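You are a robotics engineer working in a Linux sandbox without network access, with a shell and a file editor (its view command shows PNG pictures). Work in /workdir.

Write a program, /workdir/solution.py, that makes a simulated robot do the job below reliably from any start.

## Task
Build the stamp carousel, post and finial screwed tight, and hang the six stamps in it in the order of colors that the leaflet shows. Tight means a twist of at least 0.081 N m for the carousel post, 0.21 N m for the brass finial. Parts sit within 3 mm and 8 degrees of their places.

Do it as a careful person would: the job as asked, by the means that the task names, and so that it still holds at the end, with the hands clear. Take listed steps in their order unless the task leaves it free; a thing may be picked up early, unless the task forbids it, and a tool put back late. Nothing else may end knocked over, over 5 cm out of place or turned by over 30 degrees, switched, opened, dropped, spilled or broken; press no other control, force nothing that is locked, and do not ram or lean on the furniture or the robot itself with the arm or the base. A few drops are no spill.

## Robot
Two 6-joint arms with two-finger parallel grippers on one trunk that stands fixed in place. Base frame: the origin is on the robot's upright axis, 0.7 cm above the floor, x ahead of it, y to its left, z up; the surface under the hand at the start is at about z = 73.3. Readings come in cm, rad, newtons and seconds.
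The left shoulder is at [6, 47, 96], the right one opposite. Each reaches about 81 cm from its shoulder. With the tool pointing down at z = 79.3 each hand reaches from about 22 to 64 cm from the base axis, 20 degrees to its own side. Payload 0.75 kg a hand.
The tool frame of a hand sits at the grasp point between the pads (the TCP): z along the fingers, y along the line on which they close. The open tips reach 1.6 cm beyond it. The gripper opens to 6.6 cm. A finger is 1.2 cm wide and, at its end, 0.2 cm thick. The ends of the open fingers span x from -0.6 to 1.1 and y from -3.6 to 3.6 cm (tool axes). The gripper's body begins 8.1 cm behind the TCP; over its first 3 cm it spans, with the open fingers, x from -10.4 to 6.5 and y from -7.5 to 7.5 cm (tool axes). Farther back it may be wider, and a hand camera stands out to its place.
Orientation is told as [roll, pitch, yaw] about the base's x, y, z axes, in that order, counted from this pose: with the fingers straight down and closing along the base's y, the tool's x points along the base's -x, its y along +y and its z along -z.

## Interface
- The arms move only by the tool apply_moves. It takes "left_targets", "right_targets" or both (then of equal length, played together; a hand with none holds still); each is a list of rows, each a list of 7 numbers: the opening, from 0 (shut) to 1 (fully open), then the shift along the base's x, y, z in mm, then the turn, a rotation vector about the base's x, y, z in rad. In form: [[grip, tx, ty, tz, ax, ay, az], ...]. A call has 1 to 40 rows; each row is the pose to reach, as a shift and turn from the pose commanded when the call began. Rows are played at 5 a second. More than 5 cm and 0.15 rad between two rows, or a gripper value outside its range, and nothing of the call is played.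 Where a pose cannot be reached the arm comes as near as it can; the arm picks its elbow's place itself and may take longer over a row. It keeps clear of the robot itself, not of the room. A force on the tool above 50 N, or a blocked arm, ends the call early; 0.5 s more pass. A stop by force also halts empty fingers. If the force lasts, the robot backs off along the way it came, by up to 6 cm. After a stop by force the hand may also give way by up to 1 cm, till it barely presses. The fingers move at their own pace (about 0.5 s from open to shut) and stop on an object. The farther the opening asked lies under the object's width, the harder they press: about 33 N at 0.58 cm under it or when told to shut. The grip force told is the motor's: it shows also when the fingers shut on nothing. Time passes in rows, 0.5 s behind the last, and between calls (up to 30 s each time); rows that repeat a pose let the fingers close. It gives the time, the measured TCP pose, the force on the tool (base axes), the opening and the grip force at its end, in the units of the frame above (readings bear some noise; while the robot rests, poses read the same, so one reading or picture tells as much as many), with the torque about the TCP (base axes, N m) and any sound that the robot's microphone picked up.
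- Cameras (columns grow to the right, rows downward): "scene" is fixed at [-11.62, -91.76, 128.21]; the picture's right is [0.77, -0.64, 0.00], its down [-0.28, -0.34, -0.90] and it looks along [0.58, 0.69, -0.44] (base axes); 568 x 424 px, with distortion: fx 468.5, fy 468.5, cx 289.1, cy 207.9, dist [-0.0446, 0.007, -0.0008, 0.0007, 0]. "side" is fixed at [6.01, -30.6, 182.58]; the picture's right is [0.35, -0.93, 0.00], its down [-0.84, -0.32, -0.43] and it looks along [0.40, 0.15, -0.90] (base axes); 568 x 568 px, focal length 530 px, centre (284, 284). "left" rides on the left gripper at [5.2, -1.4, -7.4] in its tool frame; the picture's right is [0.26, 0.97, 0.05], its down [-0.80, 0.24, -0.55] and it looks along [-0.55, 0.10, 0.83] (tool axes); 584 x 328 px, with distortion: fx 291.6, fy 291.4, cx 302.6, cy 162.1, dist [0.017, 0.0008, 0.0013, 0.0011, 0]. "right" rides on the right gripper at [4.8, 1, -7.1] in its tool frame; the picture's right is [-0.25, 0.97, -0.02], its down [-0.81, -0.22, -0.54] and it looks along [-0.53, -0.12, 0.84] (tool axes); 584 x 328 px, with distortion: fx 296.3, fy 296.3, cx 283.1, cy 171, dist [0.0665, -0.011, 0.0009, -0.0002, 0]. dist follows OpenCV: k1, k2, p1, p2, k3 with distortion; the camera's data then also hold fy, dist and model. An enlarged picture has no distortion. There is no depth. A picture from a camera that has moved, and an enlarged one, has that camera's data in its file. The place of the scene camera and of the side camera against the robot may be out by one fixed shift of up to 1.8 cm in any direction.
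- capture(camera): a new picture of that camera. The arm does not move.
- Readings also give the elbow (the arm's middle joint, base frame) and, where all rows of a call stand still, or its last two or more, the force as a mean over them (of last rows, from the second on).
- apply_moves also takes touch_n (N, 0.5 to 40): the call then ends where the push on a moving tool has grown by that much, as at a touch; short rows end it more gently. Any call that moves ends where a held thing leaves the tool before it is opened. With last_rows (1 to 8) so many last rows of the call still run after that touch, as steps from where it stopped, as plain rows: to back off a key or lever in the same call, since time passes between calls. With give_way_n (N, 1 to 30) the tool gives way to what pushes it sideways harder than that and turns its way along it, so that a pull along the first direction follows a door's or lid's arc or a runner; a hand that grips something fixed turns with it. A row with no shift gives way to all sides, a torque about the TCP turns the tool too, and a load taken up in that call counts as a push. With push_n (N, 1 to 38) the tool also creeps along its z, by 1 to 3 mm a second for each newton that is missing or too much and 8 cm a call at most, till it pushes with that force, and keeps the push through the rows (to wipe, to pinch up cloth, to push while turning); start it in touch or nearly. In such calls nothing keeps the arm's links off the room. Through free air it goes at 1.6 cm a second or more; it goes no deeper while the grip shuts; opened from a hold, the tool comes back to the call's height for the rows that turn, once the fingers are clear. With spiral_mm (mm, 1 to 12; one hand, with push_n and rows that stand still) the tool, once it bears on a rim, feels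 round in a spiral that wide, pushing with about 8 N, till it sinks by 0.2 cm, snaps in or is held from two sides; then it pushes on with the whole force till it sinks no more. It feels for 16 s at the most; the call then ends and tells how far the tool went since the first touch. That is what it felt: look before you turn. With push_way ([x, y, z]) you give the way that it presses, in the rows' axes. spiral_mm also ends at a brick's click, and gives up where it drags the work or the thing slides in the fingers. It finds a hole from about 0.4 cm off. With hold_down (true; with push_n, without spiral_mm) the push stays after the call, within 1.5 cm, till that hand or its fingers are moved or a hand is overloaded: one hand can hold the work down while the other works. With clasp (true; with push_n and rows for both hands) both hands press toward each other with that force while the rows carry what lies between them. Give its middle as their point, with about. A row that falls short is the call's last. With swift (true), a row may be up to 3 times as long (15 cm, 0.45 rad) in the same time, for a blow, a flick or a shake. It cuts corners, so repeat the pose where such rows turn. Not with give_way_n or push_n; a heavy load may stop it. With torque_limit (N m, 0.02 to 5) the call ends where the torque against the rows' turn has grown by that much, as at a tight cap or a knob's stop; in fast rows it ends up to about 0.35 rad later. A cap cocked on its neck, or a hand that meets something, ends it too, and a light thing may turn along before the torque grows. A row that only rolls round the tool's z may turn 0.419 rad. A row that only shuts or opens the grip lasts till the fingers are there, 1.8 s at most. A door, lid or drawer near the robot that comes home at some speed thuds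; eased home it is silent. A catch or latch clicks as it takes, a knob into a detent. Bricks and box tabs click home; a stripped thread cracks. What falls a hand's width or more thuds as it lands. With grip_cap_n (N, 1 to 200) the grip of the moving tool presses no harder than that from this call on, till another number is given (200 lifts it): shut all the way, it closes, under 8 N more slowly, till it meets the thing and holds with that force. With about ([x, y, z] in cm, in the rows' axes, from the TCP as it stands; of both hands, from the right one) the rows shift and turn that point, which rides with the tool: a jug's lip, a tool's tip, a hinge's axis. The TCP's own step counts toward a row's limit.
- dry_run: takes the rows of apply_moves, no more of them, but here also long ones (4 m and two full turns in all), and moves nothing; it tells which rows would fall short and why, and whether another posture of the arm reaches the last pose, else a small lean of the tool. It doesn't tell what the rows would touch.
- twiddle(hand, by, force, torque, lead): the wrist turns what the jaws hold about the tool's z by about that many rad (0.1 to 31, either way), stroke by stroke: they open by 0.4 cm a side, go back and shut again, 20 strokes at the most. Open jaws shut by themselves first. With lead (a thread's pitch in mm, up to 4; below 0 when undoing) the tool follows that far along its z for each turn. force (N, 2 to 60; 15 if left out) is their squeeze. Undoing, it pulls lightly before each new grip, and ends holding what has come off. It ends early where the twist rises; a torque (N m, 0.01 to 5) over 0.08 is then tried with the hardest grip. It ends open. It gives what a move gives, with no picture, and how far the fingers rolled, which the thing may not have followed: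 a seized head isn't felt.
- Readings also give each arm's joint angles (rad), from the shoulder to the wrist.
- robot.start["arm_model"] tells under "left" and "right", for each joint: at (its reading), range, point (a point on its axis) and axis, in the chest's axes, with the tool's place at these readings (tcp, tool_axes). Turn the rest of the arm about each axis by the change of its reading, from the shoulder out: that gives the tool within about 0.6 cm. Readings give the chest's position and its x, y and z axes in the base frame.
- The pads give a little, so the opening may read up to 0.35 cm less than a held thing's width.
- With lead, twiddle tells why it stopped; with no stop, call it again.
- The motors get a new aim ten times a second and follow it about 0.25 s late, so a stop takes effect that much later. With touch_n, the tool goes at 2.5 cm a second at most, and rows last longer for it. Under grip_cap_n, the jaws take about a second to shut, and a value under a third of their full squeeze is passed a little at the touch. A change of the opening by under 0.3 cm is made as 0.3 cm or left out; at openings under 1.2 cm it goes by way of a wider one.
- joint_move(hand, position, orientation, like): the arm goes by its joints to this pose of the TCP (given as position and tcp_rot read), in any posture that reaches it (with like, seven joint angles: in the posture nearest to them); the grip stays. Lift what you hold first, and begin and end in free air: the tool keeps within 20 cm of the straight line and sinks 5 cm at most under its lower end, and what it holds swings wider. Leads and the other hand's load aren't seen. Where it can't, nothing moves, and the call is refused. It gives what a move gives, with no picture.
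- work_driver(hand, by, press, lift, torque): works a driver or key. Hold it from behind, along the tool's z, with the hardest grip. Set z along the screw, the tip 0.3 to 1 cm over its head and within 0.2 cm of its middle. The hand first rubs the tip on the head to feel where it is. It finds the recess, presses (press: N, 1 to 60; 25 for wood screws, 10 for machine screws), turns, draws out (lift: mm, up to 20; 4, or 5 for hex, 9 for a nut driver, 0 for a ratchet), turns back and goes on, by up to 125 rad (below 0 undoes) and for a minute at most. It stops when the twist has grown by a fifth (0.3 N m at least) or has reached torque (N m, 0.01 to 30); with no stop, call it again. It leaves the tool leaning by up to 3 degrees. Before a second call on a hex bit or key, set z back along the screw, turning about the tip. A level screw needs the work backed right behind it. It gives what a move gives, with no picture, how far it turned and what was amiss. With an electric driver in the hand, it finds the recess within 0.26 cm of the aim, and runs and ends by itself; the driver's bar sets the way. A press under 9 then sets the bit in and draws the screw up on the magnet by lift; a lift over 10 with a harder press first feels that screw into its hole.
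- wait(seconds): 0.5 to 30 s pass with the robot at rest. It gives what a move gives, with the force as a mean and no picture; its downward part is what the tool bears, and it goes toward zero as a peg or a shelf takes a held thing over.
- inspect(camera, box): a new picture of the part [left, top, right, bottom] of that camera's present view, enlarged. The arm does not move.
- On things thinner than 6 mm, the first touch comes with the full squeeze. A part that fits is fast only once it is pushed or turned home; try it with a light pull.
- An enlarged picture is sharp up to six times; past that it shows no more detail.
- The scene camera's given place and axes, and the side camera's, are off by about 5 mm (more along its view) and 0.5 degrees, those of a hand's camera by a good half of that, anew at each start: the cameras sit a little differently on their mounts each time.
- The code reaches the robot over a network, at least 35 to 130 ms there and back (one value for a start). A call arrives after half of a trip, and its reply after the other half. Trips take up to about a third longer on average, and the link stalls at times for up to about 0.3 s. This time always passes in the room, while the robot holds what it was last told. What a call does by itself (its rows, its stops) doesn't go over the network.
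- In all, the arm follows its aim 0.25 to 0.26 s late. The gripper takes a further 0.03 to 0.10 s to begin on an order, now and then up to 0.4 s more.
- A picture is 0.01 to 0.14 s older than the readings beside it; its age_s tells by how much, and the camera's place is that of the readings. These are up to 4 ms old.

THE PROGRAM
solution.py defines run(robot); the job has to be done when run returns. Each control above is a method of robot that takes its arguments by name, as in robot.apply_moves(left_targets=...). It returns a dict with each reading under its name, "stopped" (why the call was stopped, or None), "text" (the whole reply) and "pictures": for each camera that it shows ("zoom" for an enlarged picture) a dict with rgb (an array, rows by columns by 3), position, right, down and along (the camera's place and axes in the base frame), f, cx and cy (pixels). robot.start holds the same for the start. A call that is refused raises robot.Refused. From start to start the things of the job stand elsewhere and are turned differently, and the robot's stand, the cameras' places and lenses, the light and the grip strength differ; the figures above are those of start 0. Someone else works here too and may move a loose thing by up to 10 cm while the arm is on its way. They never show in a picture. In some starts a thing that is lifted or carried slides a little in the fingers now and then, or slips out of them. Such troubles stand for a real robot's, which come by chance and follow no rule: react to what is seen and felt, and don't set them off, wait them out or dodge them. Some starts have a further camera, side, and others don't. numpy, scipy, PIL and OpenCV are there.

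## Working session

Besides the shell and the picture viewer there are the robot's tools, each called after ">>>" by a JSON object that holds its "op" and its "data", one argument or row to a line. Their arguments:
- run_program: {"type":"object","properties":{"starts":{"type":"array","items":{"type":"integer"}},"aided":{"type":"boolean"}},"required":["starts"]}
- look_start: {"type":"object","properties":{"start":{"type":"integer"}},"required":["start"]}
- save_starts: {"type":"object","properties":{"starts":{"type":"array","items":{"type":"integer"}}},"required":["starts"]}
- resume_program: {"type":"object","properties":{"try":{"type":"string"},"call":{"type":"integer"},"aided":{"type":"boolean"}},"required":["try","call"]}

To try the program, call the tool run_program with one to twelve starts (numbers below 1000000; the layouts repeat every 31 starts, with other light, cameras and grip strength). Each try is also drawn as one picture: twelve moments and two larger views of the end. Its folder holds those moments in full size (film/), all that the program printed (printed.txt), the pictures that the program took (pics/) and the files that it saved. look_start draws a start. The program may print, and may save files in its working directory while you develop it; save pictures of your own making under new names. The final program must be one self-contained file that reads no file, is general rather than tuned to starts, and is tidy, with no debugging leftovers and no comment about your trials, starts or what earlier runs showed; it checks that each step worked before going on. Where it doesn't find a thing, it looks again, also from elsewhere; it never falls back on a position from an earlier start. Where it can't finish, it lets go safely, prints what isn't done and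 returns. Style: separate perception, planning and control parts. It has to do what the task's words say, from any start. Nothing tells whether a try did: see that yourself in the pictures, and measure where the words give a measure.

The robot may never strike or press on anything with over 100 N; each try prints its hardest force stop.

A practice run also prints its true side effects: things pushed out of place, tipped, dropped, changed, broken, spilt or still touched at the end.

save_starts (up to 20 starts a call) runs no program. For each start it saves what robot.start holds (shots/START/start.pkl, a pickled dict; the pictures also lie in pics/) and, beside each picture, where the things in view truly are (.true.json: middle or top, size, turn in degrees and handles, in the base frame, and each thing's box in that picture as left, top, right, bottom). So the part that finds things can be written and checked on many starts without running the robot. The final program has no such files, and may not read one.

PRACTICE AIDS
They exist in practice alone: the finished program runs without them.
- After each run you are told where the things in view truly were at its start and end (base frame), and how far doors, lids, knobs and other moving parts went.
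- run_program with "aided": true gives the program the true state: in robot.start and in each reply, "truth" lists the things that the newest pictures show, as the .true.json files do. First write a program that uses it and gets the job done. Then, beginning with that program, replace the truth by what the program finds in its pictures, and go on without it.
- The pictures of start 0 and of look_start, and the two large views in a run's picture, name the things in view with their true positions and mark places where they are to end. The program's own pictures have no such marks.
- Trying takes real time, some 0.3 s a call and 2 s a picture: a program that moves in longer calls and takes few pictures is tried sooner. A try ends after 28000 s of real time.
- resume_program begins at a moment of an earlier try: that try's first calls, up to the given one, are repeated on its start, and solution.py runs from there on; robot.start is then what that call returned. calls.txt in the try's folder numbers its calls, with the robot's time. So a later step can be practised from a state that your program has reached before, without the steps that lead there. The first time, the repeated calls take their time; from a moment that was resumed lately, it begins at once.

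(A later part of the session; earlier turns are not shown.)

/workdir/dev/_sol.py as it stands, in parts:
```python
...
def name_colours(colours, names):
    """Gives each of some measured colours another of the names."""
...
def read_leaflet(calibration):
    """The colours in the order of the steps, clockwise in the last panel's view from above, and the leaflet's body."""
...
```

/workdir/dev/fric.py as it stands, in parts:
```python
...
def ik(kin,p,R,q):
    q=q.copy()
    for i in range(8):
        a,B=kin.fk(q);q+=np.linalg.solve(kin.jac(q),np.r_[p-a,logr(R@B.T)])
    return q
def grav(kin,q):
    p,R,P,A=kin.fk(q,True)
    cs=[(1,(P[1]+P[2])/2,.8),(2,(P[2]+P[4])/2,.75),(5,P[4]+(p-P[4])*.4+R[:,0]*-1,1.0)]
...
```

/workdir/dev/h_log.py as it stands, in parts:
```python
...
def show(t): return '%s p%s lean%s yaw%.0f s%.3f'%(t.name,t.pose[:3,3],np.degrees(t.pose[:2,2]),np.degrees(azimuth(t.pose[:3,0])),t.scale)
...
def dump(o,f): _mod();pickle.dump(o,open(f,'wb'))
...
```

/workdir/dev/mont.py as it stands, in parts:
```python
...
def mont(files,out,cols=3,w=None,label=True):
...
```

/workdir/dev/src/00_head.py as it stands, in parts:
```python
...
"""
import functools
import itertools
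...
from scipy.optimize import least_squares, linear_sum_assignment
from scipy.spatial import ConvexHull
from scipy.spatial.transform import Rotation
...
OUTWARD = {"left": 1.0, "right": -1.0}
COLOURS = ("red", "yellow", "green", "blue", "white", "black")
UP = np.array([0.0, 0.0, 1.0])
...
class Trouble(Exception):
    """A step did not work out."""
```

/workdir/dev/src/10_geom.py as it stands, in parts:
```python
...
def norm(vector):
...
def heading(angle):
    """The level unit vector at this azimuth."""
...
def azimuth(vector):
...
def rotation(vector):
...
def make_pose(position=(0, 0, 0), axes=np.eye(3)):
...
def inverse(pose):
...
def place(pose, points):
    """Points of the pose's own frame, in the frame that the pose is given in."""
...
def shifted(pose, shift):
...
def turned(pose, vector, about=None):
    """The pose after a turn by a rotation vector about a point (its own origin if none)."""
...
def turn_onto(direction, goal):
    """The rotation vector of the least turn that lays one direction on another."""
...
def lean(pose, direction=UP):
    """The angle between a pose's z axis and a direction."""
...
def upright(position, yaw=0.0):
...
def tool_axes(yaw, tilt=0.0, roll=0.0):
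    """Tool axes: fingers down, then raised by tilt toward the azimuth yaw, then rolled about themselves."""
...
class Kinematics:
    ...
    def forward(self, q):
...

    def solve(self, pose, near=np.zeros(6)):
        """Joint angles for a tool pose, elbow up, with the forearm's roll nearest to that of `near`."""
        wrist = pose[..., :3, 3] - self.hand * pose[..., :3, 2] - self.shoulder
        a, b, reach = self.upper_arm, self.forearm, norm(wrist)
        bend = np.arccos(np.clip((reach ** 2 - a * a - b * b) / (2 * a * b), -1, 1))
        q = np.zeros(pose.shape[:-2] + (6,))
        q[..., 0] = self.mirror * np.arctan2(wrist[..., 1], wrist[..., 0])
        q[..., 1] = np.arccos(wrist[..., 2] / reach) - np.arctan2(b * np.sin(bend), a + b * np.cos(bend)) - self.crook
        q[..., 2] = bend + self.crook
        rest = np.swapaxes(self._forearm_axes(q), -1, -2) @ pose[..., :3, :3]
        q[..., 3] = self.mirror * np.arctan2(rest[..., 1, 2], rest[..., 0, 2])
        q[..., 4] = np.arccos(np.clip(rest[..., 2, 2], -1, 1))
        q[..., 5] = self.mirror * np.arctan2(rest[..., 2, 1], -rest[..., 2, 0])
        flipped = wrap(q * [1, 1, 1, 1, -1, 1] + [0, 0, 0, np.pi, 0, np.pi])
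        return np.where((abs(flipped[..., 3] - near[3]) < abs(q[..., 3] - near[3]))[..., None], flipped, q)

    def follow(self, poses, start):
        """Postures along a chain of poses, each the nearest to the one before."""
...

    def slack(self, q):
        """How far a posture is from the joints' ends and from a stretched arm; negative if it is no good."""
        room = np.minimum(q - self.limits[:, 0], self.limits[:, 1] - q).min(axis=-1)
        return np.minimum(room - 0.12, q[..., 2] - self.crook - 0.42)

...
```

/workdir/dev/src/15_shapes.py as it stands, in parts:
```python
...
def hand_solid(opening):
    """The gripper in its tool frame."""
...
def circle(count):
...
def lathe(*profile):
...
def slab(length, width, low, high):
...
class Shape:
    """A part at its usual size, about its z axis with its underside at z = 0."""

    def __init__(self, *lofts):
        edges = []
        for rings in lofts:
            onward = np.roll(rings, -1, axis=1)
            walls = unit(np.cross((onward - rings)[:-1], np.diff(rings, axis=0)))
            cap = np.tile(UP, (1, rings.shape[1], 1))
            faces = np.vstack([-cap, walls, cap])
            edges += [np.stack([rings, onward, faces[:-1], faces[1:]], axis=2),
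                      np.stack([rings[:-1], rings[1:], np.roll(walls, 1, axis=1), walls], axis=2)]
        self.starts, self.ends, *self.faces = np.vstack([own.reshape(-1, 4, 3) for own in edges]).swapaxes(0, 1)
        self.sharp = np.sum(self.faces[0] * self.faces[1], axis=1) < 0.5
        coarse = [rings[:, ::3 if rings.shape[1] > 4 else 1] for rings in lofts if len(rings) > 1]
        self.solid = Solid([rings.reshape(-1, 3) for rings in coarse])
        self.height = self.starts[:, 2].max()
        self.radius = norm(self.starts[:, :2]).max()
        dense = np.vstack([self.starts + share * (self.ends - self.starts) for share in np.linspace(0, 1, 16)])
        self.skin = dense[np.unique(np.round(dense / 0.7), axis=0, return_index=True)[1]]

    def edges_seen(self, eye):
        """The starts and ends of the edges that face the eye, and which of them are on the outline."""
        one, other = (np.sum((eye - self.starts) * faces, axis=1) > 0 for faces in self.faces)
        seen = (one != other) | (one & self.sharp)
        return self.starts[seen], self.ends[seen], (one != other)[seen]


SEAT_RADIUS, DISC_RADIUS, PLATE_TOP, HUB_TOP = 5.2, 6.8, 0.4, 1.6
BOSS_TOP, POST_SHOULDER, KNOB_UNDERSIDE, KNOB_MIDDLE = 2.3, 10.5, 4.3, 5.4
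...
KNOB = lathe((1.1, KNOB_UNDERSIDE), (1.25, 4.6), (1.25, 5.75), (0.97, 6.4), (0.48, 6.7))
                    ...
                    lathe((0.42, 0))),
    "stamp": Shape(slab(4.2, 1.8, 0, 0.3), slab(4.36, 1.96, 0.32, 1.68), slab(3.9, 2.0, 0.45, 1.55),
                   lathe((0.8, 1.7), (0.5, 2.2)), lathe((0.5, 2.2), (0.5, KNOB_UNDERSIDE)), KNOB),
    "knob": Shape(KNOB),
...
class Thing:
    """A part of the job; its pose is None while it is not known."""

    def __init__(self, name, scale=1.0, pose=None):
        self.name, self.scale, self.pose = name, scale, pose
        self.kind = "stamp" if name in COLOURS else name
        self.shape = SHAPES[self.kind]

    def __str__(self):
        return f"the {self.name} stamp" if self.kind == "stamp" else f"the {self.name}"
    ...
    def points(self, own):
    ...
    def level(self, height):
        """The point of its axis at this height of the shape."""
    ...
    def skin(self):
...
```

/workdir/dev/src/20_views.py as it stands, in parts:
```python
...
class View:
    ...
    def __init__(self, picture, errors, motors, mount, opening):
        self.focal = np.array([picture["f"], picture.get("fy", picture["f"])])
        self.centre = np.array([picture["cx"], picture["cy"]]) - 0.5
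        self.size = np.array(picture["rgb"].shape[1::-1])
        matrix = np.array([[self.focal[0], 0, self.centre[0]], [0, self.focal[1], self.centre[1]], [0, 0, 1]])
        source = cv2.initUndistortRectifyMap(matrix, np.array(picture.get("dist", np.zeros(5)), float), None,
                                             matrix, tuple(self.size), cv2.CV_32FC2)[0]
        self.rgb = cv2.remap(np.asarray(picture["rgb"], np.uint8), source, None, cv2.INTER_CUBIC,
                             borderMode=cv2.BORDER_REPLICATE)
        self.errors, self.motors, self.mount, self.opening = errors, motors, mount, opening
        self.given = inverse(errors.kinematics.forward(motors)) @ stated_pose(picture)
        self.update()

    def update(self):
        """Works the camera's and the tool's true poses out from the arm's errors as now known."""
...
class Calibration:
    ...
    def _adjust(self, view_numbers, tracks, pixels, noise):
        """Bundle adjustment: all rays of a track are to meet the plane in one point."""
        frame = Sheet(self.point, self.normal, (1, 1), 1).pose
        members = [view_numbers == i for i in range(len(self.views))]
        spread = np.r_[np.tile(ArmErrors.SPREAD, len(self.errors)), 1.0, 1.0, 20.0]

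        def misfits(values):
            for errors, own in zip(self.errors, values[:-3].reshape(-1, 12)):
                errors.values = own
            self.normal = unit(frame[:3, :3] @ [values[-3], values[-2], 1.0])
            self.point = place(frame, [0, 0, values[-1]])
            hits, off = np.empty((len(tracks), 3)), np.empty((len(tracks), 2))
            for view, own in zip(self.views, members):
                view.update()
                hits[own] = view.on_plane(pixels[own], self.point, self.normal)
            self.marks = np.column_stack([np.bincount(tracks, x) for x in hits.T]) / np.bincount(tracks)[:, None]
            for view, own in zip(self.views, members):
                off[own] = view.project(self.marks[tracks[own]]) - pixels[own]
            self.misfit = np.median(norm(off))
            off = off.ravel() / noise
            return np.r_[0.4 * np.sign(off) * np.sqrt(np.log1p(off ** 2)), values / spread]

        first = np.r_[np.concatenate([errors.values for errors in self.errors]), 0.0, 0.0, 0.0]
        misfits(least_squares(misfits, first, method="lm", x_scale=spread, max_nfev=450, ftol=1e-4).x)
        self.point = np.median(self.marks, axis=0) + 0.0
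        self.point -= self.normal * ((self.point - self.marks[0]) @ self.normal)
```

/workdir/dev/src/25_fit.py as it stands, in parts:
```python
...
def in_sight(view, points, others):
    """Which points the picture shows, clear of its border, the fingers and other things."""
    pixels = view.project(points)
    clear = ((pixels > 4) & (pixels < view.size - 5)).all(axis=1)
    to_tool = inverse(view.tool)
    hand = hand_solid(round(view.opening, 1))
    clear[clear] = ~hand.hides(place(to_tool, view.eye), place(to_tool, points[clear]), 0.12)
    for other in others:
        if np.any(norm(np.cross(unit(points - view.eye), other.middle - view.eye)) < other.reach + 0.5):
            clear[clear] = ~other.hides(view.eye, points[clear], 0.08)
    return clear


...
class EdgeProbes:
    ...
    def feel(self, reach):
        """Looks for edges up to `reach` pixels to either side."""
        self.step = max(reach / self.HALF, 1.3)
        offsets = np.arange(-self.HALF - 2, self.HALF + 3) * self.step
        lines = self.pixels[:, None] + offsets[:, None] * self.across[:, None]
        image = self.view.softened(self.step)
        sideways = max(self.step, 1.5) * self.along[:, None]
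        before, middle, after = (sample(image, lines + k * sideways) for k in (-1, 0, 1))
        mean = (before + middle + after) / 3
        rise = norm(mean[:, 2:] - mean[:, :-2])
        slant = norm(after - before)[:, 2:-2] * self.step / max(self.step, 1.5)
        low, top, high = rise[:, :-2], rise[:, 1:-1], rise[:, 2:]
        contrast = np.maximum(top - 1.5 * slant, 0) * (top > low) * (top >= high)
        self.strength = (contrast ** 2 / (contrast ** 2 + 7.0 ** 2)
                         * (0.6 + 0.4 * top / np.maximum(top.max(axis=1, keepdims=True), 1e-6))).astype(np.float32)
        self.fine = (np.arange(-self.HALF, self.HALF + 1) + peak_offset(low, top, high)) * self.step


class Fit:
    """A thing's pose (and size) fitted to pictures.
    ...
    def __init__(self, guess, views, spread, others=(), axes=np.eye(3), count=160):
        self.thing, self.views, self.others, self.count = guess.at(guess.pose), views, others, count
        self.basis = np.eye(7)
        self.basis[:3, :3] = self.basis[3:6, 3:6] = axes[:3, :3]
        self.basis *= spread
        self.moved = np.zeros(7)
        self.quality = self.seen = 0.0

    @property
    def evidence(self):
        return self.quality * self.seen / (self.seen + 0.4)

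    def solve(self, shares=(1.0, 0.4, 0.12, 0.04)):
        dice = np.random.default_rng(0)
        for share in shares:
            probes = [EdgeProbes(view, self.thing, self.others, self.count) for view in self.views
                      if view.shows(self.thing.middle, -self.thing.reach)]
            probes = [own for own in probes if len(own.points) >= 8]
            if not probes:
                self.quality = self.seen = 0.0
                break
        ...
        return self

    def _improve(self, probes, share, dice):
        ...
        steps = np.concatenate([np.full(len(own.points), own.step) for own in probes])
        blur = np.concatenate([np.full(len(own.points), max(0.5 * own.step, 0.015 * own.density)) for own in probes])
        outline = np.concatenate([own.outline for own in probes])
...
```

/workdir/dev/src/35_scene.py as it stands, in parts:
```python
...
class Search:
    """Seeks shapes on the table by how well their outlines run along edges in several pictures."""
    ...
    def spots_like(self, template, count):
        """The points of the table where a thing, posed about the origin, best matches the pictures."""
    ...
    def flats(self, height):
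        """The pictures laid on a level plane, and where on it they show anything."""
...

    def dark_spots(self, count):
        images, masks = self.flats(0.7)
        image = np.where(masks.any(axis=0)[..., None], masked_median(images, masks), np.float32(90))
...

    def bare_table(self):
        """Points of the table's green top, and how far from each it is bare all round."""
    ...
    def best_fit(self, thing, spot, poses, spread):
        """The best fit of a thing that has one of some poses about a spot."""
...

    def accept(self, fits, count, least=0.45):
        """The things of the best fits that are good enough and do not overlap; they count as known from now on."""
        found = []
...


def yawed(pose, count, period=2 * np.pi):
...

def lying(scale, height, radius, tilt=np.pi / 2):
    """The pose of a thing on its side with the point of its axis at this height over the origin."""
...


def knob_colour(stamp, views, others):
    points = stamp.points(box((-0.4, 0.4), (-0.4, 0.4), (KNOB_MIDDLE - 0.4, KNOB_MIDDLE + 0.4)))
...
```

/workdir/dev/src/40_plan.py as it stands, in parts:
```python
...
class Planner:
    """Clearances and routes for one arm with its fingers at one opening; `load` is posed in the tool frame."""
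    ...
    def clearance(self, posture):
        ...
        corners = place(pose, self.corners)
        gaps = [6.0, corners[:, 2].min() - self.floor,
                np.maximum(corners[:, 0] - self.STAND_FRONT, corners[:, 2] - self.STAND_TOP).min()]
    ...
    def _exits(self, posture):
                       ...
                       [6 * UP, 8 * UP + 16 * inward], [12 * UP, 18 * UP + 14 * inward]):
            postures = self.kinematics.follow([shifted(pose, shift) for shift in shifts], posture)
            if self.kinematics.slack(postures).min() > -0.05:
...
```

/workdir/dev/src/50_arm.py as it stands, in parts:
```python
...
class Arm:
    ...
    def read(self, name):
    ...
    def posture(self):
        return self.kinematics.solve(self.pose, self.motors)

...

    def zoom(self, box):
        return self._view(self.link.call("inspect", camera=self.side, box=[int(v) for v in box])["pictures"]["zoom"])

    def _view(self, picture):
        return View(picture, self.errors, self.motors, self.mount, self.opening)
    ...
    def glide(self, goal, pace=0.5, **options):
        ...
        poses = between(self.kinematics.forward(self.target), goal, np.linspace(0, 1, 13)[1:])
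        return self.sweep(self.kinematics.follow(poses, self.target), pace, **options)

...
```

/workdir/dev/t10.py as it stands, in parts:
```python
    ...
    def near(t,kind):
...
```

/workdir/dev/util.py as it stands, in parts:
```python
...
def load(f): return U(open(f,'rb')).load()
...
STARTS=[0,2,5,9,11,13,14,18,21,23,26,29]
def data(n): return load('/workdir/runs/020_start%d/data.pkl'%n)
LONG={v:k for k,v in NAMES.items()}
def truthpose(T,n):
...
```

View /workdir/view/a.png

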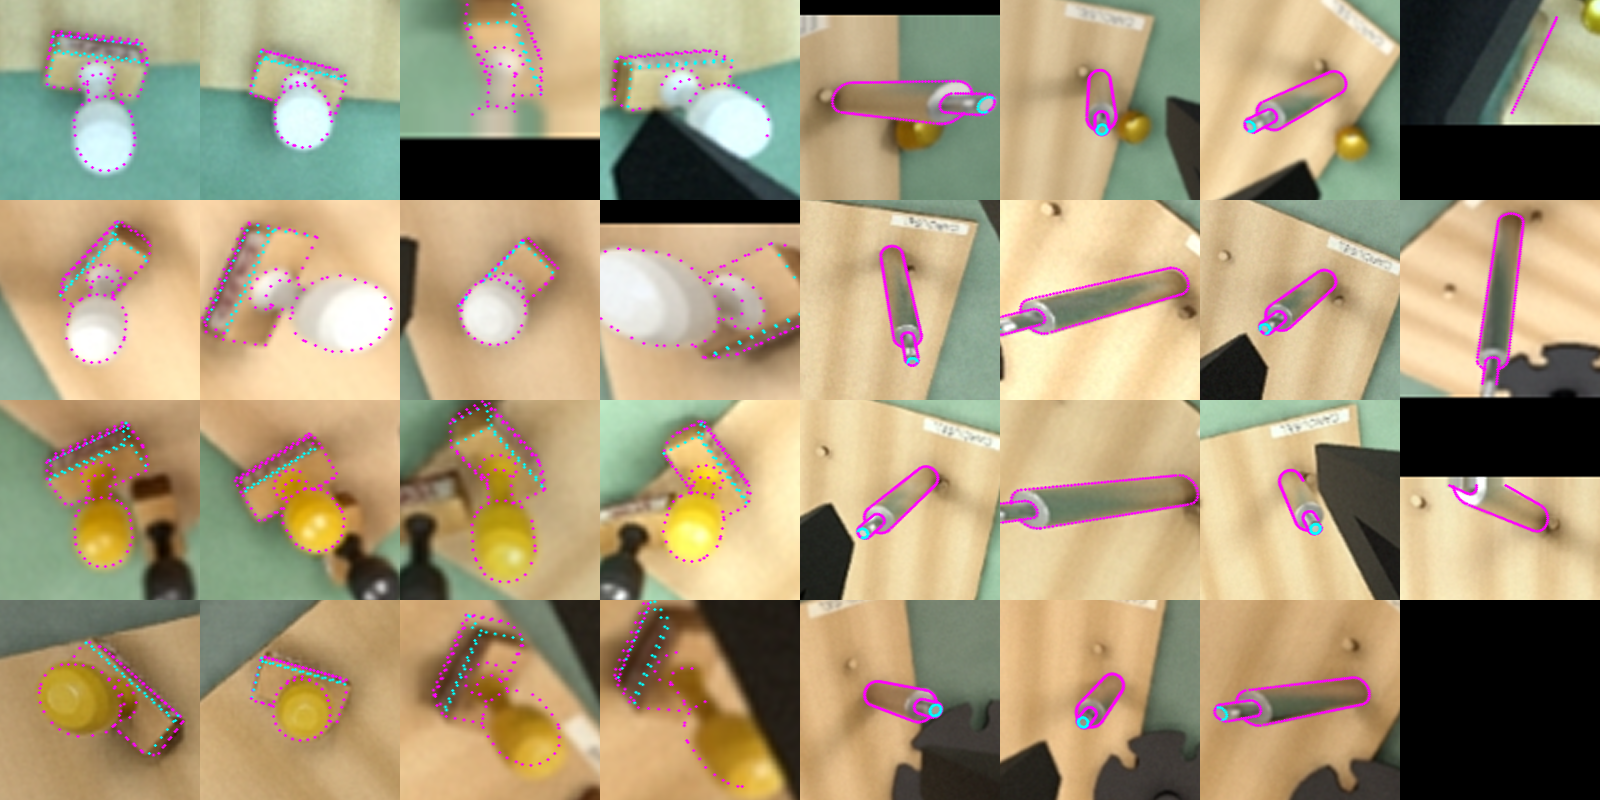

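```bash
cd /workdir/dev; sed -i 's|self.step = max(reach / self.HALF, 1.3)|self.step = max(reach / self.HALF, 0.7)|; s|max(0.5 \* own.step, 0.015 \* own.density)|max(0.7 * own.step, 0.015 * own.density)|' src/25_fit.py; python3 - <<'E'
def sub(p,*pairs):
    s=open(p).read()
    for a,b in pairs:
        assert a in s,(p,a);s=s.replace(a,b)
    open(p,'w').write(s)
def cut(p,a,b,new=''):
    s=open(p).read();i=s.index(a);j=s.index(b,i) if b else len(s);open(p,'w').write(s[:i]+new+s[j:])
open('ed.py','w').write('''def sub(p,*pairs):
    s=open(p).read()
    for a,b in pairs:
        assert a in s,(p,a);s=s.replace(a,b)
    open(p,'w').write(s)
def cut(p,a,b,new=''):
    s=open(p).read();i=s.index(a);j=s.index(b,i) if b else len(s);open(p,'w').write(s[:i]+new+s[j:])
''')
sub('src/00_head.py',('COLOURS = (','PARTS = ("foot", "post", "disc", "finial")\nCOLOURS = ('))
sub('src/10_geom.py',('''    def solve(self, pose, near=np.zeros(6)):
        """Joint angles for a tool pose, elbow up, with the forearm's roll nearest to that of `near`."""''','''    def solve(self, pose):
        """Joint angles for a tool pose, with the elbow up and the wrist bent its usual way."""'''),
('''from a stretched arm; negative if it is no good."""''','''from a straight elbow or wrist; negative if too near."""'''),
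("return np.minimum(room - 0.12, q[..., 2] - self.crook - 0.42)","return np.min([room - 0.12, q[..., 2] - self.crook - 0.42, q[..., 4] - 0.25], axis=0)"))
cut('src/10_geom.py','        flipped = wrap','    def slack','        return q\n\n')
sub('src/15_shapes.py',('''with its underside at z = 0."""

    def __init__(self, *lofts):
        edges = []
''','''with its underside at z = 0. `faint` pieces show few edges."""

    def __init__(self, *plain, faint=()):
        lofts, edges = [*plain, *faint], []
'''),("        self.sharp = ","        self.plain = np.arange(len(self.starts)) < sum(own[..., 0, 0].size for own in edges[:2 * len(plain)])\n        self.sharp = "),
("(one != other)[seen]\n","((one != other) & self.plain)[seen]\n"),
('''Shape(slab(4.2, 1.8, 0, 0.3), slab(4.36, 1.96, 0.32, 1.68), slab(3.9, 2.0, 0.45, 1.55),
                   lathe((0.8, 1.7), (0.5, 2.2)), lathe((0.5, 2.2), (0.5, KNOB_UNDERSIDE)), KNOB),''','''Shape(slab(4.36, 1.96, 0.32, 1.68), lathe((0.5, 2.2), (0.5, KNOB_UNDERSIDE)), KNOB,
                   faint=[slab(4.2, 1.8, 0, 0.3), slab(3.9, 2.0, 0.45, 1.55), lathe((0.8, 1.7), (0.5, 2.2))]),'''),
('"""A part of the job; its pose is None while it is not known."""','"""A shape with a name, a size and a pose."""'))
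sub('src/20_views.py',("        self.given = inv","        self.carried = []\n        self.given = inv"),("np.median(self.marks, axis=0) + 0.0","np.median(self.marks, axis=0)"))
sub('src/25_fit.py',("    for other in others:","    for other in [*others, *view.carried]:"))
sub('src/40_plan.py',("self.kinematics.follow([shifted(pose, shift) for shift in shifts], posture)","self.kinematics.solve(np.array([shifted(pose, shift) for shift in shifts]))"),
("corners[:, 2].min() - self.floor,","(corners[:, 2] + (self.corners[:, 2] > 0)).min() - self.floor,"))
sub('src/50_arm.py',("self.kinematics.solve(self.pose, self.motors)","self.kinematics.solve(self.pose)"),("self.kinematics.follow(poses, self.target)","self.kinematics.solve(poses)"))
cut('src/50_arm.py','    def zoom','    def _view')
sub('src/35_scene.py',('''    def dark_spots(self, count):
        images, masks = self.flats(0.7)''','''    def dark_spots(self, height, count):
        """The points of the table over which, at a height, there is something large, round and dark."""
        images, masks = self.flats(height)'''),("least=0.45","least"))
s=open('src/35_scene.py').read().rstrip()+'''


def freedom(level=0.0, height=0.0, tilt=0.0, yaw=0.0, size=0.0):
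    """The spread of a fit."""
    return np.array([level, level, height, tilt, tilt, yaw, size])


def straightened(thing):
    return thing.at(turned(thing.pose, turn_onto(thing.pose[:3, 2], UP), thing.middle))


class Scene:
    """What is known of the table and of the things that are not in a hand. `mounted` things make up the carousel."""

    def __init__(self, leaflet):
        self.things, self.mounted = {"leaflet": leaflet}, ["foot"]
        self.table, self.scale = leaflet.skin[:, 2].min(), None
        self.spots = self.room = None

    def others(self, *names):
        return [thing for name, thing in self.things.items() if name not in names]

    def obstacles(self, *without):
        return np.vstack([thing.skin for thing in self.others(*without)])

    def put(self, thing):
        """Notes a thing's pose; what is mounted moves as one."""
        if thing.name in self.mounted and thing.name in self.things:
            motion = thing.pose @ inverse(self.things[thing.name].pose)
            for name in self.mounted:
                self.things[name] = self.things[name].at(motion @ self.things[name].pose)
        self.things[thing.name] = thing
        return thing

    def measure(self, name, views, spread):
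        """Fits a thing afresh near where it is thought to be."""
        fit = Fit(self.things[name], views, spread, self.others(name)).solve()
        if not fit.convincing:
            raise Trouble(f"{fit.thing} is not where it was seen")
        return self.put(fit.thing)

    def measure_carousel(self, views, level):
        if "disc" in self.mounted:
            return self.measure("disc", views, freedom(level, 0.5 * level, yaw=0.2 * level))
        return self.measure("foot", views, freedom(level, 0.3 * level))

    def seat(self, number):
        """The pose of a stamp that hangs in a seat of the disc, with its y axis outward. Seats count clockwise."""
        disc = self.things["disc"]
        angle = -number * np.pi / 3
        return upright(disc.points(SEAT_RADIUS * heading(angle) + (PLATE_TOP - KNOB_UNDERSIDE) * UP),
                       azimuth(disc.pose[:3, 0]) + angle - np.pi / 2)

    def survey(self, views, held=()):
        """Finds the carousel and all loose things anew. Returns the names of those that the pictures don't show."""
        loose = [name for name in PARTS + COLOURS if name not in [*self.mounted, *held]]
        self.things = {thing.name: thing for thing in self.others(*loose)}
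        if not self._find_carousel(Search(views, self.table, [self.things["leaflet"]])):
            return ["foot"]
        search = Search(views, self.table, self.others())
        if "disc" in loose:
            self._find_disc(search)
        self._find_stamps(search, [name for name in loose if name in COLOURS])
        if "post" in loose:
            self._find_post(search)
        if "finial" in loose:
            self._find_finial(search)
        self.spots, self.room = search.bare_table()
        return [name for name in loose if name not in self.things]

    def _find_carousel(self, search):
        if self.scale is None:
            thing, poses, spread = Thing("foot"), [np.eye(4)], freedom(0.8, 0.6, size=0.05)
        else:
            thing = self.things["disc" if "disc" in self.mounted else "foot"]
            pose = make_pose((thing.pose[2, 3] - self.table) * UP, thing.pose)
            poses, spread = [turned(pose, yaw * UP) for yaw in (-0.3, 0, 0.3)], freedom(0.8, 0.2, yaw=0.1)
        spots = search.dark_spots(poses[0][2, 3] + 0.6, 3)
        for found in search.accept([search.best_fit(thing, spot, poses, spread) for spot in spots], 1, 0.58):
            self.scale = self.put(found).scale
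            self.table = self.things["foot"].pose[2, 3]
            return True
        return False

    def _find_disc(self, search):
        poses, spread = yawed(make_pose(0.4 * UP), 4, np.pi / 3), freedom(0.8, 0.4, 0.04, 0.15)
        fits = [search.best_fit(Thing("disc", self.scale), spot, poses, spread) for spot in search.dark_spots(0.7, 3)]
        for disc in search.accept(fits, 1, 0.45):
            self.put(disc)

    def _find_stamps(self, search, colours):
        stamp, fits = Thing(COLOURS[0], self.scale), []
        for poses, spread in ((yawed(np.eye(4), 4, np.pi), freedom(0.3, 0.4, yaw=0.35)),
                              (yawed(lying(self.scale, "stamp"), 12), freedom(0.4, 0.3, 0.03, 0.25))):
            knob = Thing("knob", self.scale, make_pose(stamp.at(poses[0]).level(KNOB_MIDDLE)
                                                       + (0.3 - KNOB_MIDDLE * self.scale) * UP))
            fits += [search.best_fit(stamp, spot + 0.3 * UP, poses, spread)
                     for spot in search.spots_like(knob, len(colours) + 2)]
        found = search.accept(fits, len(colours), 0.36)
        if found:
            seen = [knob_colour(own, search.views, [other for other in search.known if other is not own])
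                    for own in found]
            for name, own in zip(name_colours(seen, colours), found):
                self.put(Thing(name, self.scale, own.pose))

    def _find_post(self, search):
        post = Thing("post", self.scale, make_pose(0.4 * UP))
        fits = [search.best_fit(post, spot, [post.pose], freedom(0.3, 0.4)) for spot in search.spots_like(post, 3)]
        for found in search.accept(fits, 1, 0.38):
            self.put(found)

    def _find_finial(self, search):
        finial = Thing("finial", self.scale, make_pose(0.4 * UP))
        fits = [search.best_fit(finial, spot, [finial.pose], freedom(0.3, 0.4, 0.25))
                for spot in search.spots_like(finial, 3)]
        for found in search.accept(fits, 1, 0.42):
            self.put(found if lean(found.pose) > 0.25 else straightened(found))


'''
open('src/35_scene.py','w').write(s)
cut('src/35_scene.py','def lying','def knob_colour','''def lying(scale, kind):
    """The pose of a thing that lies on its side over the origin."""
    height, radius, tilt = {"stamp": (KNOB_MIDDLE, 1.25, 1.52), "post": (6.0, 0.9, np.pi / 2),
                            "finial": (0.9, 1.38, np.pi / 2)}[kind]
    pose = make_pose(axes=rotation([tilt, 0, 0]))
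    return shifted(pose, scale * (radius * UP - height * pose[:3, 2]))


''')
sub('src/25_fit.py',('''    def solve(self, shares=(1.0''','''    @property
    def convincing(self):
        return self.quality > 0.25 and self.seen > 0.1

    def solve(self, shares=(1.0'''))
E
cat > src/44_transfers.py <<'E'
# ======================================================================================
# Planning: grasps, places to put things down, and the carousel's site
# ======================================================================================

Grip = collections.namedtuple("Grip", "height depth width most_tilt")
GRIPS = {"foot": Grip(2.1, 0.4, 2.7, 45), "post": Grip(7.3, 0.5, 1.8, 135), "disc": Grip(1.2, 0.6, 2.6, 45),
         "finial": Grip(0.95, 0.65, 2.76, 135), "stamp": Grip(KNOB_MIDDLE, 0.7, 2.5, 135)}
TIPS, PAD_MIDDLE, FINGER_ROOM, HOVER = 1.6, 0.38, 1.5, 6.0

Screw = collections.namedtuple("Screw", "first_tips tips off_axis turns grip_force tight")
SCREWS = {"post": Screw(8.5, 6.5, 0.0, 4.25, 22, 0.081), "finial": Screw(0.3, 0.3, 0.12, 5.4, 15, 0.21)}


def opening_for(thing):
    return GRIPS[thing.kind].width * thing.scale + FINGER_ROOM


def grasps_of(thing):
    """Tool poses in the thing's frame: the fingers close across its axis and are tilted against it by any angle."""
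    grip, poses = GRIPS[thing.kind], []
    for tilt in np.radians(np.arange(-grip.most_tilt, grip.most_tilt + 1, 11.25)):
        height = grip.height * thing.scale + max(0, grip.depth * (np.cos(tilt) - 1) + 0.45 * abs(np.sin(tilt)))
        pad = [PAD_MIDDLE, 0, TIPS - grip.depth]
        if tilt == 0 and thing.kind in SCREWS:
            height, pad = SCREWS[thing.kind].first_tips * thing.scale, [SCREWS[thing.kind].off_axis, 0, TIPS]
        poses += yawed(make_pose(height * UP, tool_axes(0, tilt)) @ inverse(make_pose(pad)), 24)
    return np.array(poses)


def backed(pose, distance):
    """A tool pose drawn back along the fingers."""
    return pose @ make_pose(-distance * UP)


def pointing_down(kinematics, point, roll):
    """The pose of the tool that points straight down at a point with the wrist rolled by this much."""
    posture = kinematics.solve(make_pose(point, tool_axes(0)))
    return kinematics.forward(np.r_[posture[:5], roll * kinematics.mirror])


def effort(kinematics, postures):
    """How awkward postures are; infinite where they are no good."""
    slack = kinematics.slack(postures)
    return np.where(slack > 0, 0.15 / (abs(slack) + 0.08) + 0.3 * postures[..., 3] ** 2 + 0.04 * postures[..., 5] ** 2,
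                    np.inf)


class Berth:
    """A pose of a thing, and what it costs each arm to take it there or to bring it there with each grasp.

    The thing comes and goes by `shifts`. Costs are hopeful until they have been checked against the obstacles.
    """

    def __init__(self, transfer, pose, shifts, fee=0.0):
        self.transfer, self.pose = transfer, pose
        self.floor = min(transfer.thing.at(pose).skin[:, 2].min(), transfer.scene.table + 0.7)
        tools = pose @ transfer.grasps
        ways = np.array([tools, backed(tools, HOVER / 2), backed(tools, HOVER)]
                        + [make_pose(shift) @ tools for shift in shifts])
        self.postures = np.array([arm.kinematics.solve(ways) for arm in transfer.arms])
        lowest = (tools[:, 2, :3] @ hand_solid(transfer.opening).corners.T).min(axis=1) + tools[:, 2, 3]
        self.costs = (np.array([effort(arm.kinematics, own).max(axis=0) for arm, own in zip(transfer.arms, self.postures)])
                      + np.where(lowest > self.floor + 0.1, fee + 1.5 * (1 + tools[:, 2, 2]), np.inf))
        self.checked = np.zeros(self.costs.shape, bool)

    def check(self, choice):
        """Adds the cost of a tight squeeze for one arm and grasp. Returns whether that had been done before."""
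        if self.checked[choice]:
            return True
        transfer, (arm, grasp) = self.transfer, choice
        kinematics, gaps = transfer.arms[arm].kinematics, []
        for posture in self.postures[arm, :, grasp]:
            apart = norm(transfer.carousel - place(kinematics.forward(posture), TIPS * UP)) > 3.0
            obstacles = np.vstack([transfer.loose, transfer.carousel[apart]])
            gaps.append(Planner(kinematics, obstacles, self.floor, transfer.opening).clearance(posture))
            if gaps[-1] < 0.3:
                break
        self.costs[choice] += 2 * max(0, 1.4 - min(gaps)) ** 2 if min(gaps) >= 0.3 else np.inf
        self.checked[choice] = True
        return False


Hop = collections.namedtuple("Hop", "cost side grasp goal final")


class Transfer:
    """Plans how a thing gets to a goal: with which arm and grasp, and whether it is put down for a new grip."""

    LIFT = [5 * UP]
    REGRASP_FEE = 2.0

    def __init__(self, scene, arms, thing, grasps=None):
        self.scene, self.arms, self.thing = scene, arms, thing
        self.grasps = grasps_of(thing) if grasps is None else grasps
        self.opening = round(opening_for(thing), 1)
        self.loose = scene.obstacles(thing.name, *scene.mounted)
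        self.carousel = np.vstack([np.zeros((0, 3))]
                                  + [scene.things[name].skin for name in scene.mounted if name != thing.name])

    def first_hop(self, poses, shifts):
        """The first hop of the cheapest way to one of these poses."""
        straight = (self.grasps[:, 2, 2] < -0.999) | (self.thing.kind not in SCREWS)
        goals = [Berth(self, pose, shifts, np.where(straight, 0, np.inf)) for pose in poses]
        start = Berth(self, self.thing.pose, self.LIFT)
        hop = self._direct([start], goals)
        if hop.cost > self.REGRASP_FEE + 2.5 and self.thing.kind != "foot":
            standing = self._parks(np.eye(4))
            hop = min(hop, self._by_way_of(start, standing, goals), key=lambda own: own.cost)
            if hop.cost == np.inf and lean(self.thing.pose) > 1:
                hop = self._by_way_of(start, self._parks(lying(self.thing.scale, self.thing.kind)), standing)
        if hop.cost == np.inf:
            raise Trouble(f"there is no way to take {self.thing} to its place")
        return hop

    def parking_pose(self):
        """Where to stand the thing that is in the hand."""
        hop = self._direct([], self._parks(np.eye(4)))
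        if hop.cost == np.inf:
            raise Trouble(f"there is no place to put {self.thing} down")
        return hop.goal

    def _parks(self, rest):
        """Berths on bare table, well away from everything else."""
        scene, radius = self.scene, norm(self.thing.at(rest).skin[:, :2]).max()
        spots = scene.spots[scene.room > radius + 1.5]
        gaps = cKDTree(np.vstack([self.loose, self.carousel])[:, :2]).query(spots[:, :2])[0] - radius
        reaches = np.array([norm((spots - arm.kinematics.shoulder)[:, :2]) for arm in self.arms])
        fees = (0.005 * (norm(spots - self.thing.middle) + norm(spots - scene.things["foot"].middle))
                + 0.1 * np.maximum(0, 7 - gaps) + 0.1 * np.maximum(0, 7 - scene.room[scene.room > radius + 1.5])
                + 0.02 * np.maximum(0, abs(reaches.min(axis=0) - 42) - 8) + np.where(gaps < 2, np.inf, 0))
        parks = []
        while len(parks) < 100 and np.isfinite(fees).any():
            best = fees.argmin()
            parks += [Berth(self, shifted(pose, spots[best]), self.LIFT, fees[best]) for pose in yawed(rest, 8)]
            fees[norm(spots - spots[best]) < 7] = np.inf
        return parks

    def _hop(self, cost, choice, berth, final):
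        return Hop(cost, self.arms[choice[0]].side, self.grasps[choice[1]], berth.pose, final)

    def _direct(self, starts, goals):
        while goals:
            costs = np.array([goal.costs for goal in goals]) + sum(start.costs for start in starts)
            number, *choice = np.unravel_index(costs.argmin(), costs.shape)
            if costs.min() == np.inf:
                break
            if all(berth.check(tuple(choice)) for berth in [*starts, goals[number]]):
                return self._hop(costs.min(), choice, goals[number], True)
        return Hop(np.inf, None, None, None, False)

    def _by_way_of(self, start, parks, goals):
        while parks:
            middle, ends = np.array([park.costs for park in parks]), np.array([goal.costs for goal in goals])
            there, onward = middle + start.costs, middle + ends.min(axis=0)
            costs = there.min(axis=(1, 2)) + onward.min(axis=(1, 2)) + self.REGRASP_FEE
            best = costs.argmin()
            if costs[best] == np.inf:
                break
            first, second = (np.unravel_index(own[best].argmin(), start.costs.shape) for own in (there, onward))
            goal = min(goals, key=lambda berth, choice=second: berth.costs[choice])
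            if start.check(first) and goal.check(second) and parks[best].check(first) and parks[best].check(second):
                return self._hop(costs[best], first, parks[best], False)
        return Hop(np.inf, None, None, None, False)


def building_site(scene, arms):
    """Where the foot is to stand: one arm must reach it from straight above, and the stamps must get to it.

    The foot is slid there, so the way has to be over bare table.
    """
    foot, here = scene.things["foot"], scene.things["foot"].level(0)
    radius = foot.shape.radius * foot.scale

    def nearest(point):
        return min((arm.kinematics for arm in arms), key=lambda own: norm(own.shoulder - point))

    builder = nearest(scene.things["post"].middle)
    hanger = nearest(np.mean([scene.things[name].middle for name in COLOURS], axis=0))
    sites = np.vstack([here, scene.spots[scene.room > radius + 1.0]])
    tools = np.array([pointing_down(builder, site + (16.5 * foot.scale + HOVER + 0.5) * UP, 0.0) for site in sites])
    things, spots = cKDTree(scene.obstacles("foot")[:, :2]), cKDTree(scene.spots[:, :2])
    costs = (effort(builder, builder.solve(tools)) + 0.025 * np.maximum(0, norm((sites - hanger.shoulder)[:, :2]) - 56) ** 2
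             + 0.04 * np.maximum(0, radius + 8 - things.query(sites[:, :2])[0]) ** 2
             + 0.01 * norm(sites - here) + 0.6 * (norm(sites - here) > 0))
    for site in sites[np.argsort(costs)[:np.isfinite(costs).sum()]]:
        way = np.linspace(here, site, 20)[:, :2]
        room = np.minimum(scene.room[spots.query(way)[1]] + 0.5, things.query(way)[0] - 0.5)
        if room.min() >= min(radius + 0.5, room[0] - 0.3):
            return site
    raise Trouble("there is no free place for the carousel within reach")


E
sed -i 's/^import functools/import collections\nimport functools/; s/from scipy.spatial import ConvexHull/from scipy.spatial import ConvexHull, cKDTree/' src/00_head.py
cat > t11.py <<'E'
from util import *
cv2.setNumThreads(1)
for n in list(map(int,sys.argv[1:])) or STARTS:
    c,S,T,A=data(n);A=A or data(0)[3];t0=time.time();o,L=read_leaflet(c);sc=Scene(L);m=sc.survey(S)
    pickle.dump((o,{k:(t.name,t.scale,t.pose) for k,t in sc.things.items()},{k:v for k,v in sc.__dict__.items() if k!='things'}),open('/tmp/sc%d.pkl'%n,'wb'))
    print(n,'%.0fs'%(time.time()-t0),m,' '.join('%s %.1f/%d'%(k[:3],norm(t.middle-truthpose(T,k)),np.degrees(lean(t.pose))-T[LONG[k]]['tilt']) for k,t in sc.things.items() if k in LONG))
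E
cat > t12.py <<'E'
from util import *
A=data(0)[3];IM=[]
def tilt(P): return int(round(180-np.degrees(lean(P))))
for n in list(map(int,sys.argv[1:])) or STARTS:
    o,th,d=pickle.load(open('/tmp/sc%d.pkl'%n,'rb'));sc=Scene(Thing(*th['leaflet']));sc.__dict__.update(d);sc.things={k:Thing(*v) for k,v in th.items()}
    im=cv2.cvtColor(cv2.resize((np.minimum(sc.room,8)*15+60*(sc.room>0)).astype(np.uint8).reshape(64,112),None,fx=4,fy=4,interpolation=0),8)
    def px(p): return tuple(((p[:2]-Search.CORNER)/.3)[::-1].astype(int))
    for p in sc.obstacles(): cv2.circle(im,px(p),0,(0,255,255))
    t0=time.time();site=building_site(sc,A);f=sc.things['foot'];out='%d foot%s->%s'%(n,f.level(0)[:2].round(),site[:2].round());cv2.circle(im,px(site),21,(255,0,255))
    def go(name,poses,shifts):
        global out
        out+=' | '+name[:3]
        for k in range(4):
            try: h=Transfer(sc,A,sc.things[name]).first_hop(poses,shifts)
            except Trouble: out+=' FAIL';sc.things[name].pose=poses[0];break
            out+=' %s%d:%.1f'%(h.side[0],tilt(h.grasp),h.cost);sc.things[name].pose=h.goal
            if h.final: break
            cv2.circle(im,px(sc.things[name].middle),5,(0,0,255))
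        if name!='foot': sc.mounted.append(name)
    def at(p): return [shifted(x,p) for x in yawed(np.eye(4),12)]
    go('foot',at(site),[]);go('post',at(f.level(BOSS_TOP)),[5*UP]);go('disc',at(sc.things['post'].level(POST_SHOULDER)),[5*UP]);go('finial',at(sc.things['disc'].level(HUB_TOP)),[4*UP])
    k0=max(range(6),key=lambda k:norm(sc.seat(k)[:3,3]-A[0].kinematics.shoulder))-1
    for k,c in enumerate(o):
        s=sc.seat(k0+k);go(c,[s,turned(s,np.pi*UP)],[2.8*s[:3,1]+.7*UP,3.2*s[:3,1]+3*UP])
    print(out,'%.0fs'%(time.time()-t0));IM.append(im[::-1,::-1])
mont(IM,'../view/a.png',4)
E
python3 t11.py; python3 t12.py
```

```text
Traceback (most recent call last):
  File "/workdir/dev/t11.py", line 4, in <module>
    c,S,T,A=data(n);A=A or data(0)[3];t0=time.time();o,L=read_leaflet(c);sc=Scene(L);m=sc.survey(S)
                                                         ~~~~~~~~~~~~^^^
  File "/workdir/dev/_sol.py", line 761, in read_leaflet
    flats = [laid_flat(view, sheet.grid()) for view in calibration.views]
             ~~~~~~~~~^^^^^^^^^^^^^^^^^^^^
  File "/workdir/dev/_sol.py", line 723, in laid_flat
    clear = in_sight(view, coarse.reshape(-1, 3), others).reshape(coarse.shape[:2]).astype(np.uint8)
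            ~~~~~~~~^^^^^^^^^^^^^^^^^^^^^^^^^^^^^^^^^^^^^
  File "/workdir/dev/_sol.py", line 575, in in_sight
    for other in [*others, *view.carried]:
                            ^^^^^^^^^^^^
AttributeError: 'View' object has no attribute 'carried'
Traceback (most recent call last):
  File "/workdir/dev/t12.py", line 5, in <module>
    o,th,d=pickle.load(open('/tmp/sc%d.pkl'%n,'rb'));sc=Scene(Thing(*th['leaflet']));sc.__dict__.update(d);sc.things={k:Thing(*v) for k,v in th.items()}
                       ~~~~^^^^^^^^^^^^^^^^^^^^^^^^
FileNotFoundError: [Errno 2] No such file or directory: '/tmp/sc0.pkl'
```

View /workdir/view/a.png

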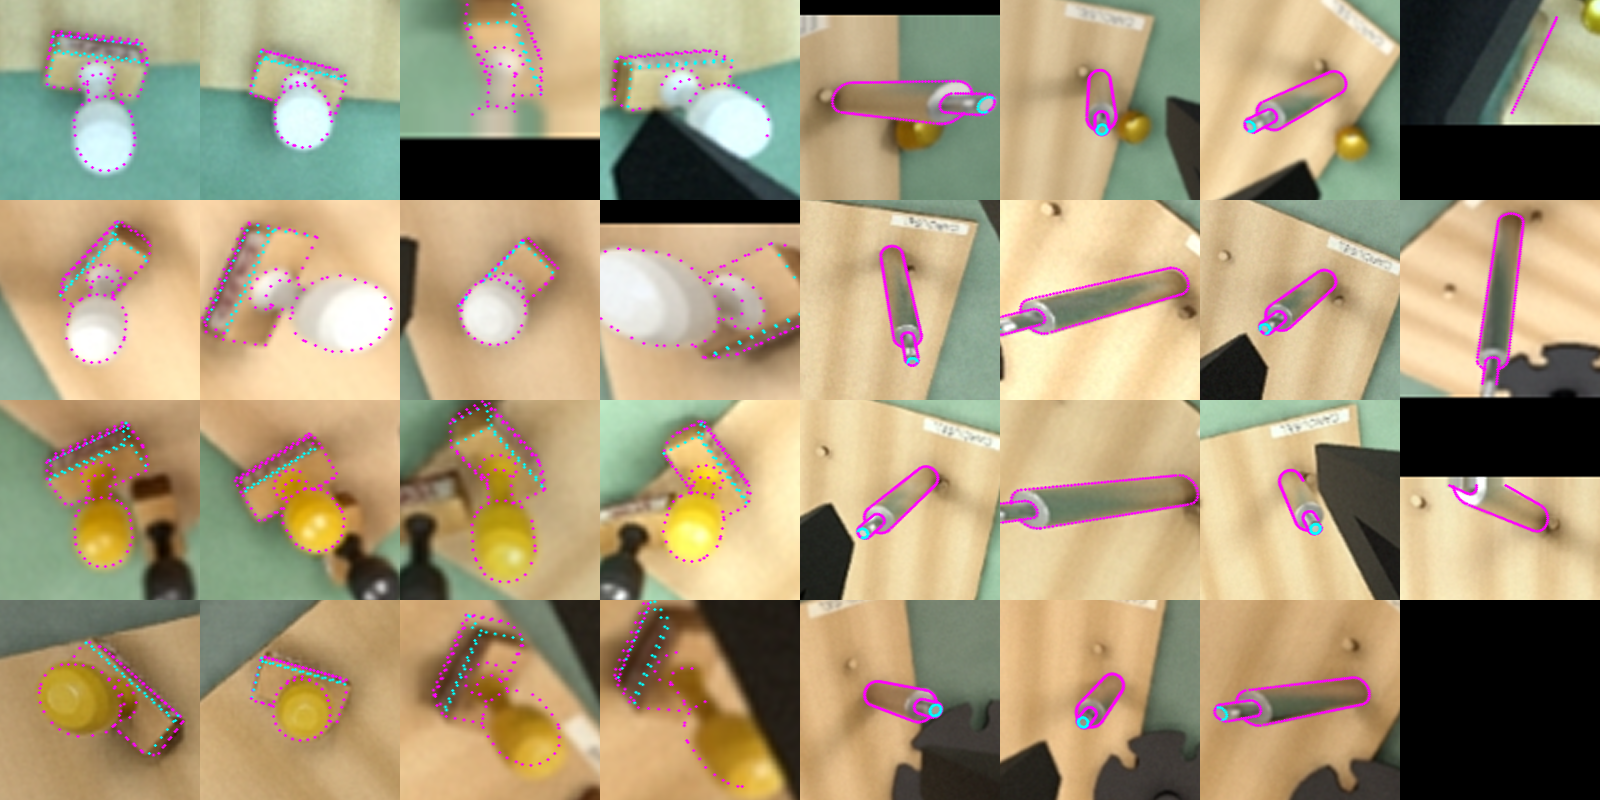

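```bash
cd /workdir/dev; echo "View.carried=[]" >> util.py; export OMP_NUM_THREADS=1 OPENBLAS_NUM_THREADS=1; (python3 t11.py 0 2 5 9 11 13 & python3 t11.py 14 18 21 23 26 29; wait); python3 t12.py
```

```text
14 10s [] foo 0.2/0 dis 0.1/0 bla 0.2/0 yel 0.2/0 gre 0.5/0 red 0.2/0 blu 0.2/0 whi 0.4/0 pos 0.2/0 fin 0.3/-32
18 9s [] foo 0.7/0 dis 0.7/1 red 0.7/0 bla 0.7/0 whi 0.7/0 yel 0.7/0 gre 0.7/0 blu 0.7/0 pos 0.7/0 fin 0.6/0
21 10s [] foo 0.5/0 dis 0.7/1 whi 0.3/0 red 0.2/0 yel 0.4/0 gre 0.4/0 blu 0.3/0 bla 0.3/0 pos 0.5/0 fin 0.6/0
23 11s [] foo 0.8/0 dis 0.8/0 gre 1.0/0 blu 1.2/0 yel 1.3/0 red 0.9/0 bla 1.4/0 whi 1.0/0 pos 0.7/0 fin 0.9/0
26 11s [] foo 0.8/0 dis 1.0/0 whi 0.3/0 gre 0.5/0 bla 0.5/0 blu 0.4/0 red 0.4/0 yel 0.4/0 pos 0.9/0 fin 0.9/0
29 9s [] foo 0.2/0 dis 0.3/0 blu 0.3/0 red 0.4/0 whi 0.4/0 gre 0.2/0 bla 0.1/0 yel 0.2/0 pos 0.2/0 fin 0.4/0
0 10s [] foo 0.4/0 dis 0.5/0 yel 0.5/-1 blu 0.5/0 gre 0.6/0 red 0.5/0 bla 0.6/0 whi 0.5/0 pos 0.3/0 fin 0.5/0
2 10s [] foo 0.5/0 dis 0.6/0 whi 0.8/0 yel 0.5/0 red 0.7/0 bla 0.5/0 blu 0.6/0 gre 0.7/0 pos 0.3/0 fin 0.5/18
5 11s [] foo 0.5/0 dis 0.5/0 bla 0.5/1 red 0.6/0 gre 0.6/0 yel 0.5/0 blu 0.5/1 whi 0.6/0 pos 0.5/0 fin 0.5/0
9 10s [] foo 0.5/0 dis 0.7/0 whi 0.5/0 red 0.6/0 yel 0.5/0 gre 0.4/0 blu 0.5/0 bla 0.6/0 pos 0.6/0 fin 0.7/0
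11 11s [] foo 0.6/0 dis 0.5/0 yel 0.5/0 gre 0.5/0 whi 0.8/0 red 0.7/0 blu 0.6/0 bla 0.6/0 pos 0.4/0 fin 0.5/0
13 9s [] foo 0.5/0 dis 0.3/0 blu 0.4/0 whi 0.3/0 yel 0.4/0 gre 0.3/0 red 0.3/0 bla 0.5/0 pos 0.4/0 fin 0.4/0
0 foot[ 41. -11.]->[ 41. -11.] | foo r11:0.7 | pos r0:0.5 | dis r0:0.6 | fin r0:1.3 | gre l45:3.1 | yel l90:6.1 l79:5.4 l45:7.6 r11:1.1 | red FAIL | bla r11:1.1 | whi l22:1.3 | blu l22:1.3 2s
2 foot[45. -9.]->[45. -9.] | foo r11:0.8 | pos r0:0.6 | dis r11:0.7 | fin r22:4.4 r0:0.9 | gre l45:3.3 | yel FAIL | red l11:4.7 r11:1.1 | bla r34:1.9 | whi l22:1.5 | blu l34:2.0 1s
5 foot[ 47. -15.]->[ 47. -15.] | foo r11:0.7 | pos r0:0.5 | dis r11:0.6 | fin r0:0.6 | gre r34:3.0 | yel r22:1.1 | red l22:4.7 r11:0.7 | bla l113:6.9 l45:6.0 r11:0.7 | whi l45:3.1 | blu l101:5.6 l45:6.7 r11:1.7 2s
9 foot[40. -8.]->[40. -8.] | foo r11:0.7 | pos r0:0.5 | dis r11:0.5 | fin r0:0.6 | gre l34:2.0 | yel l11:5.3 r22:1.5 | whi r34:2.5 | bla l34:2.1 | red FAIL | blu l22:1.2 1sTraceback (most recent call last):
  File "/workdir/dev/t12.py", line 9, in <module>
    t0=time.time();site=building_site(sc,A);f=sc.things['foot'];out='%d foot%s->%s'%(n,f.level(0)[:2].round(),site[:2].round());cv2.circle(im,px(site),21,(255,0,255))
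                        ~~~~~~~~~~~~~^^^^^^
  File "/workdir/dev/_sol.py", line 1311, in building_site
    raise Trouble("there is no free place for the carousel within reach")
_sol.Trouble: there is no free place for the carousel within reach
```

```bash
cd /workdir/dev; export OMP_NUM_THREADS=1 OPENBLAS_NUM_THREADS=1; sed 's/^    t0=time.time();site=.*/    IM.append(im[::-1,::-1]);continue/' t12.py > t13.py; python3 t13.py
```

```text
(no output)
```

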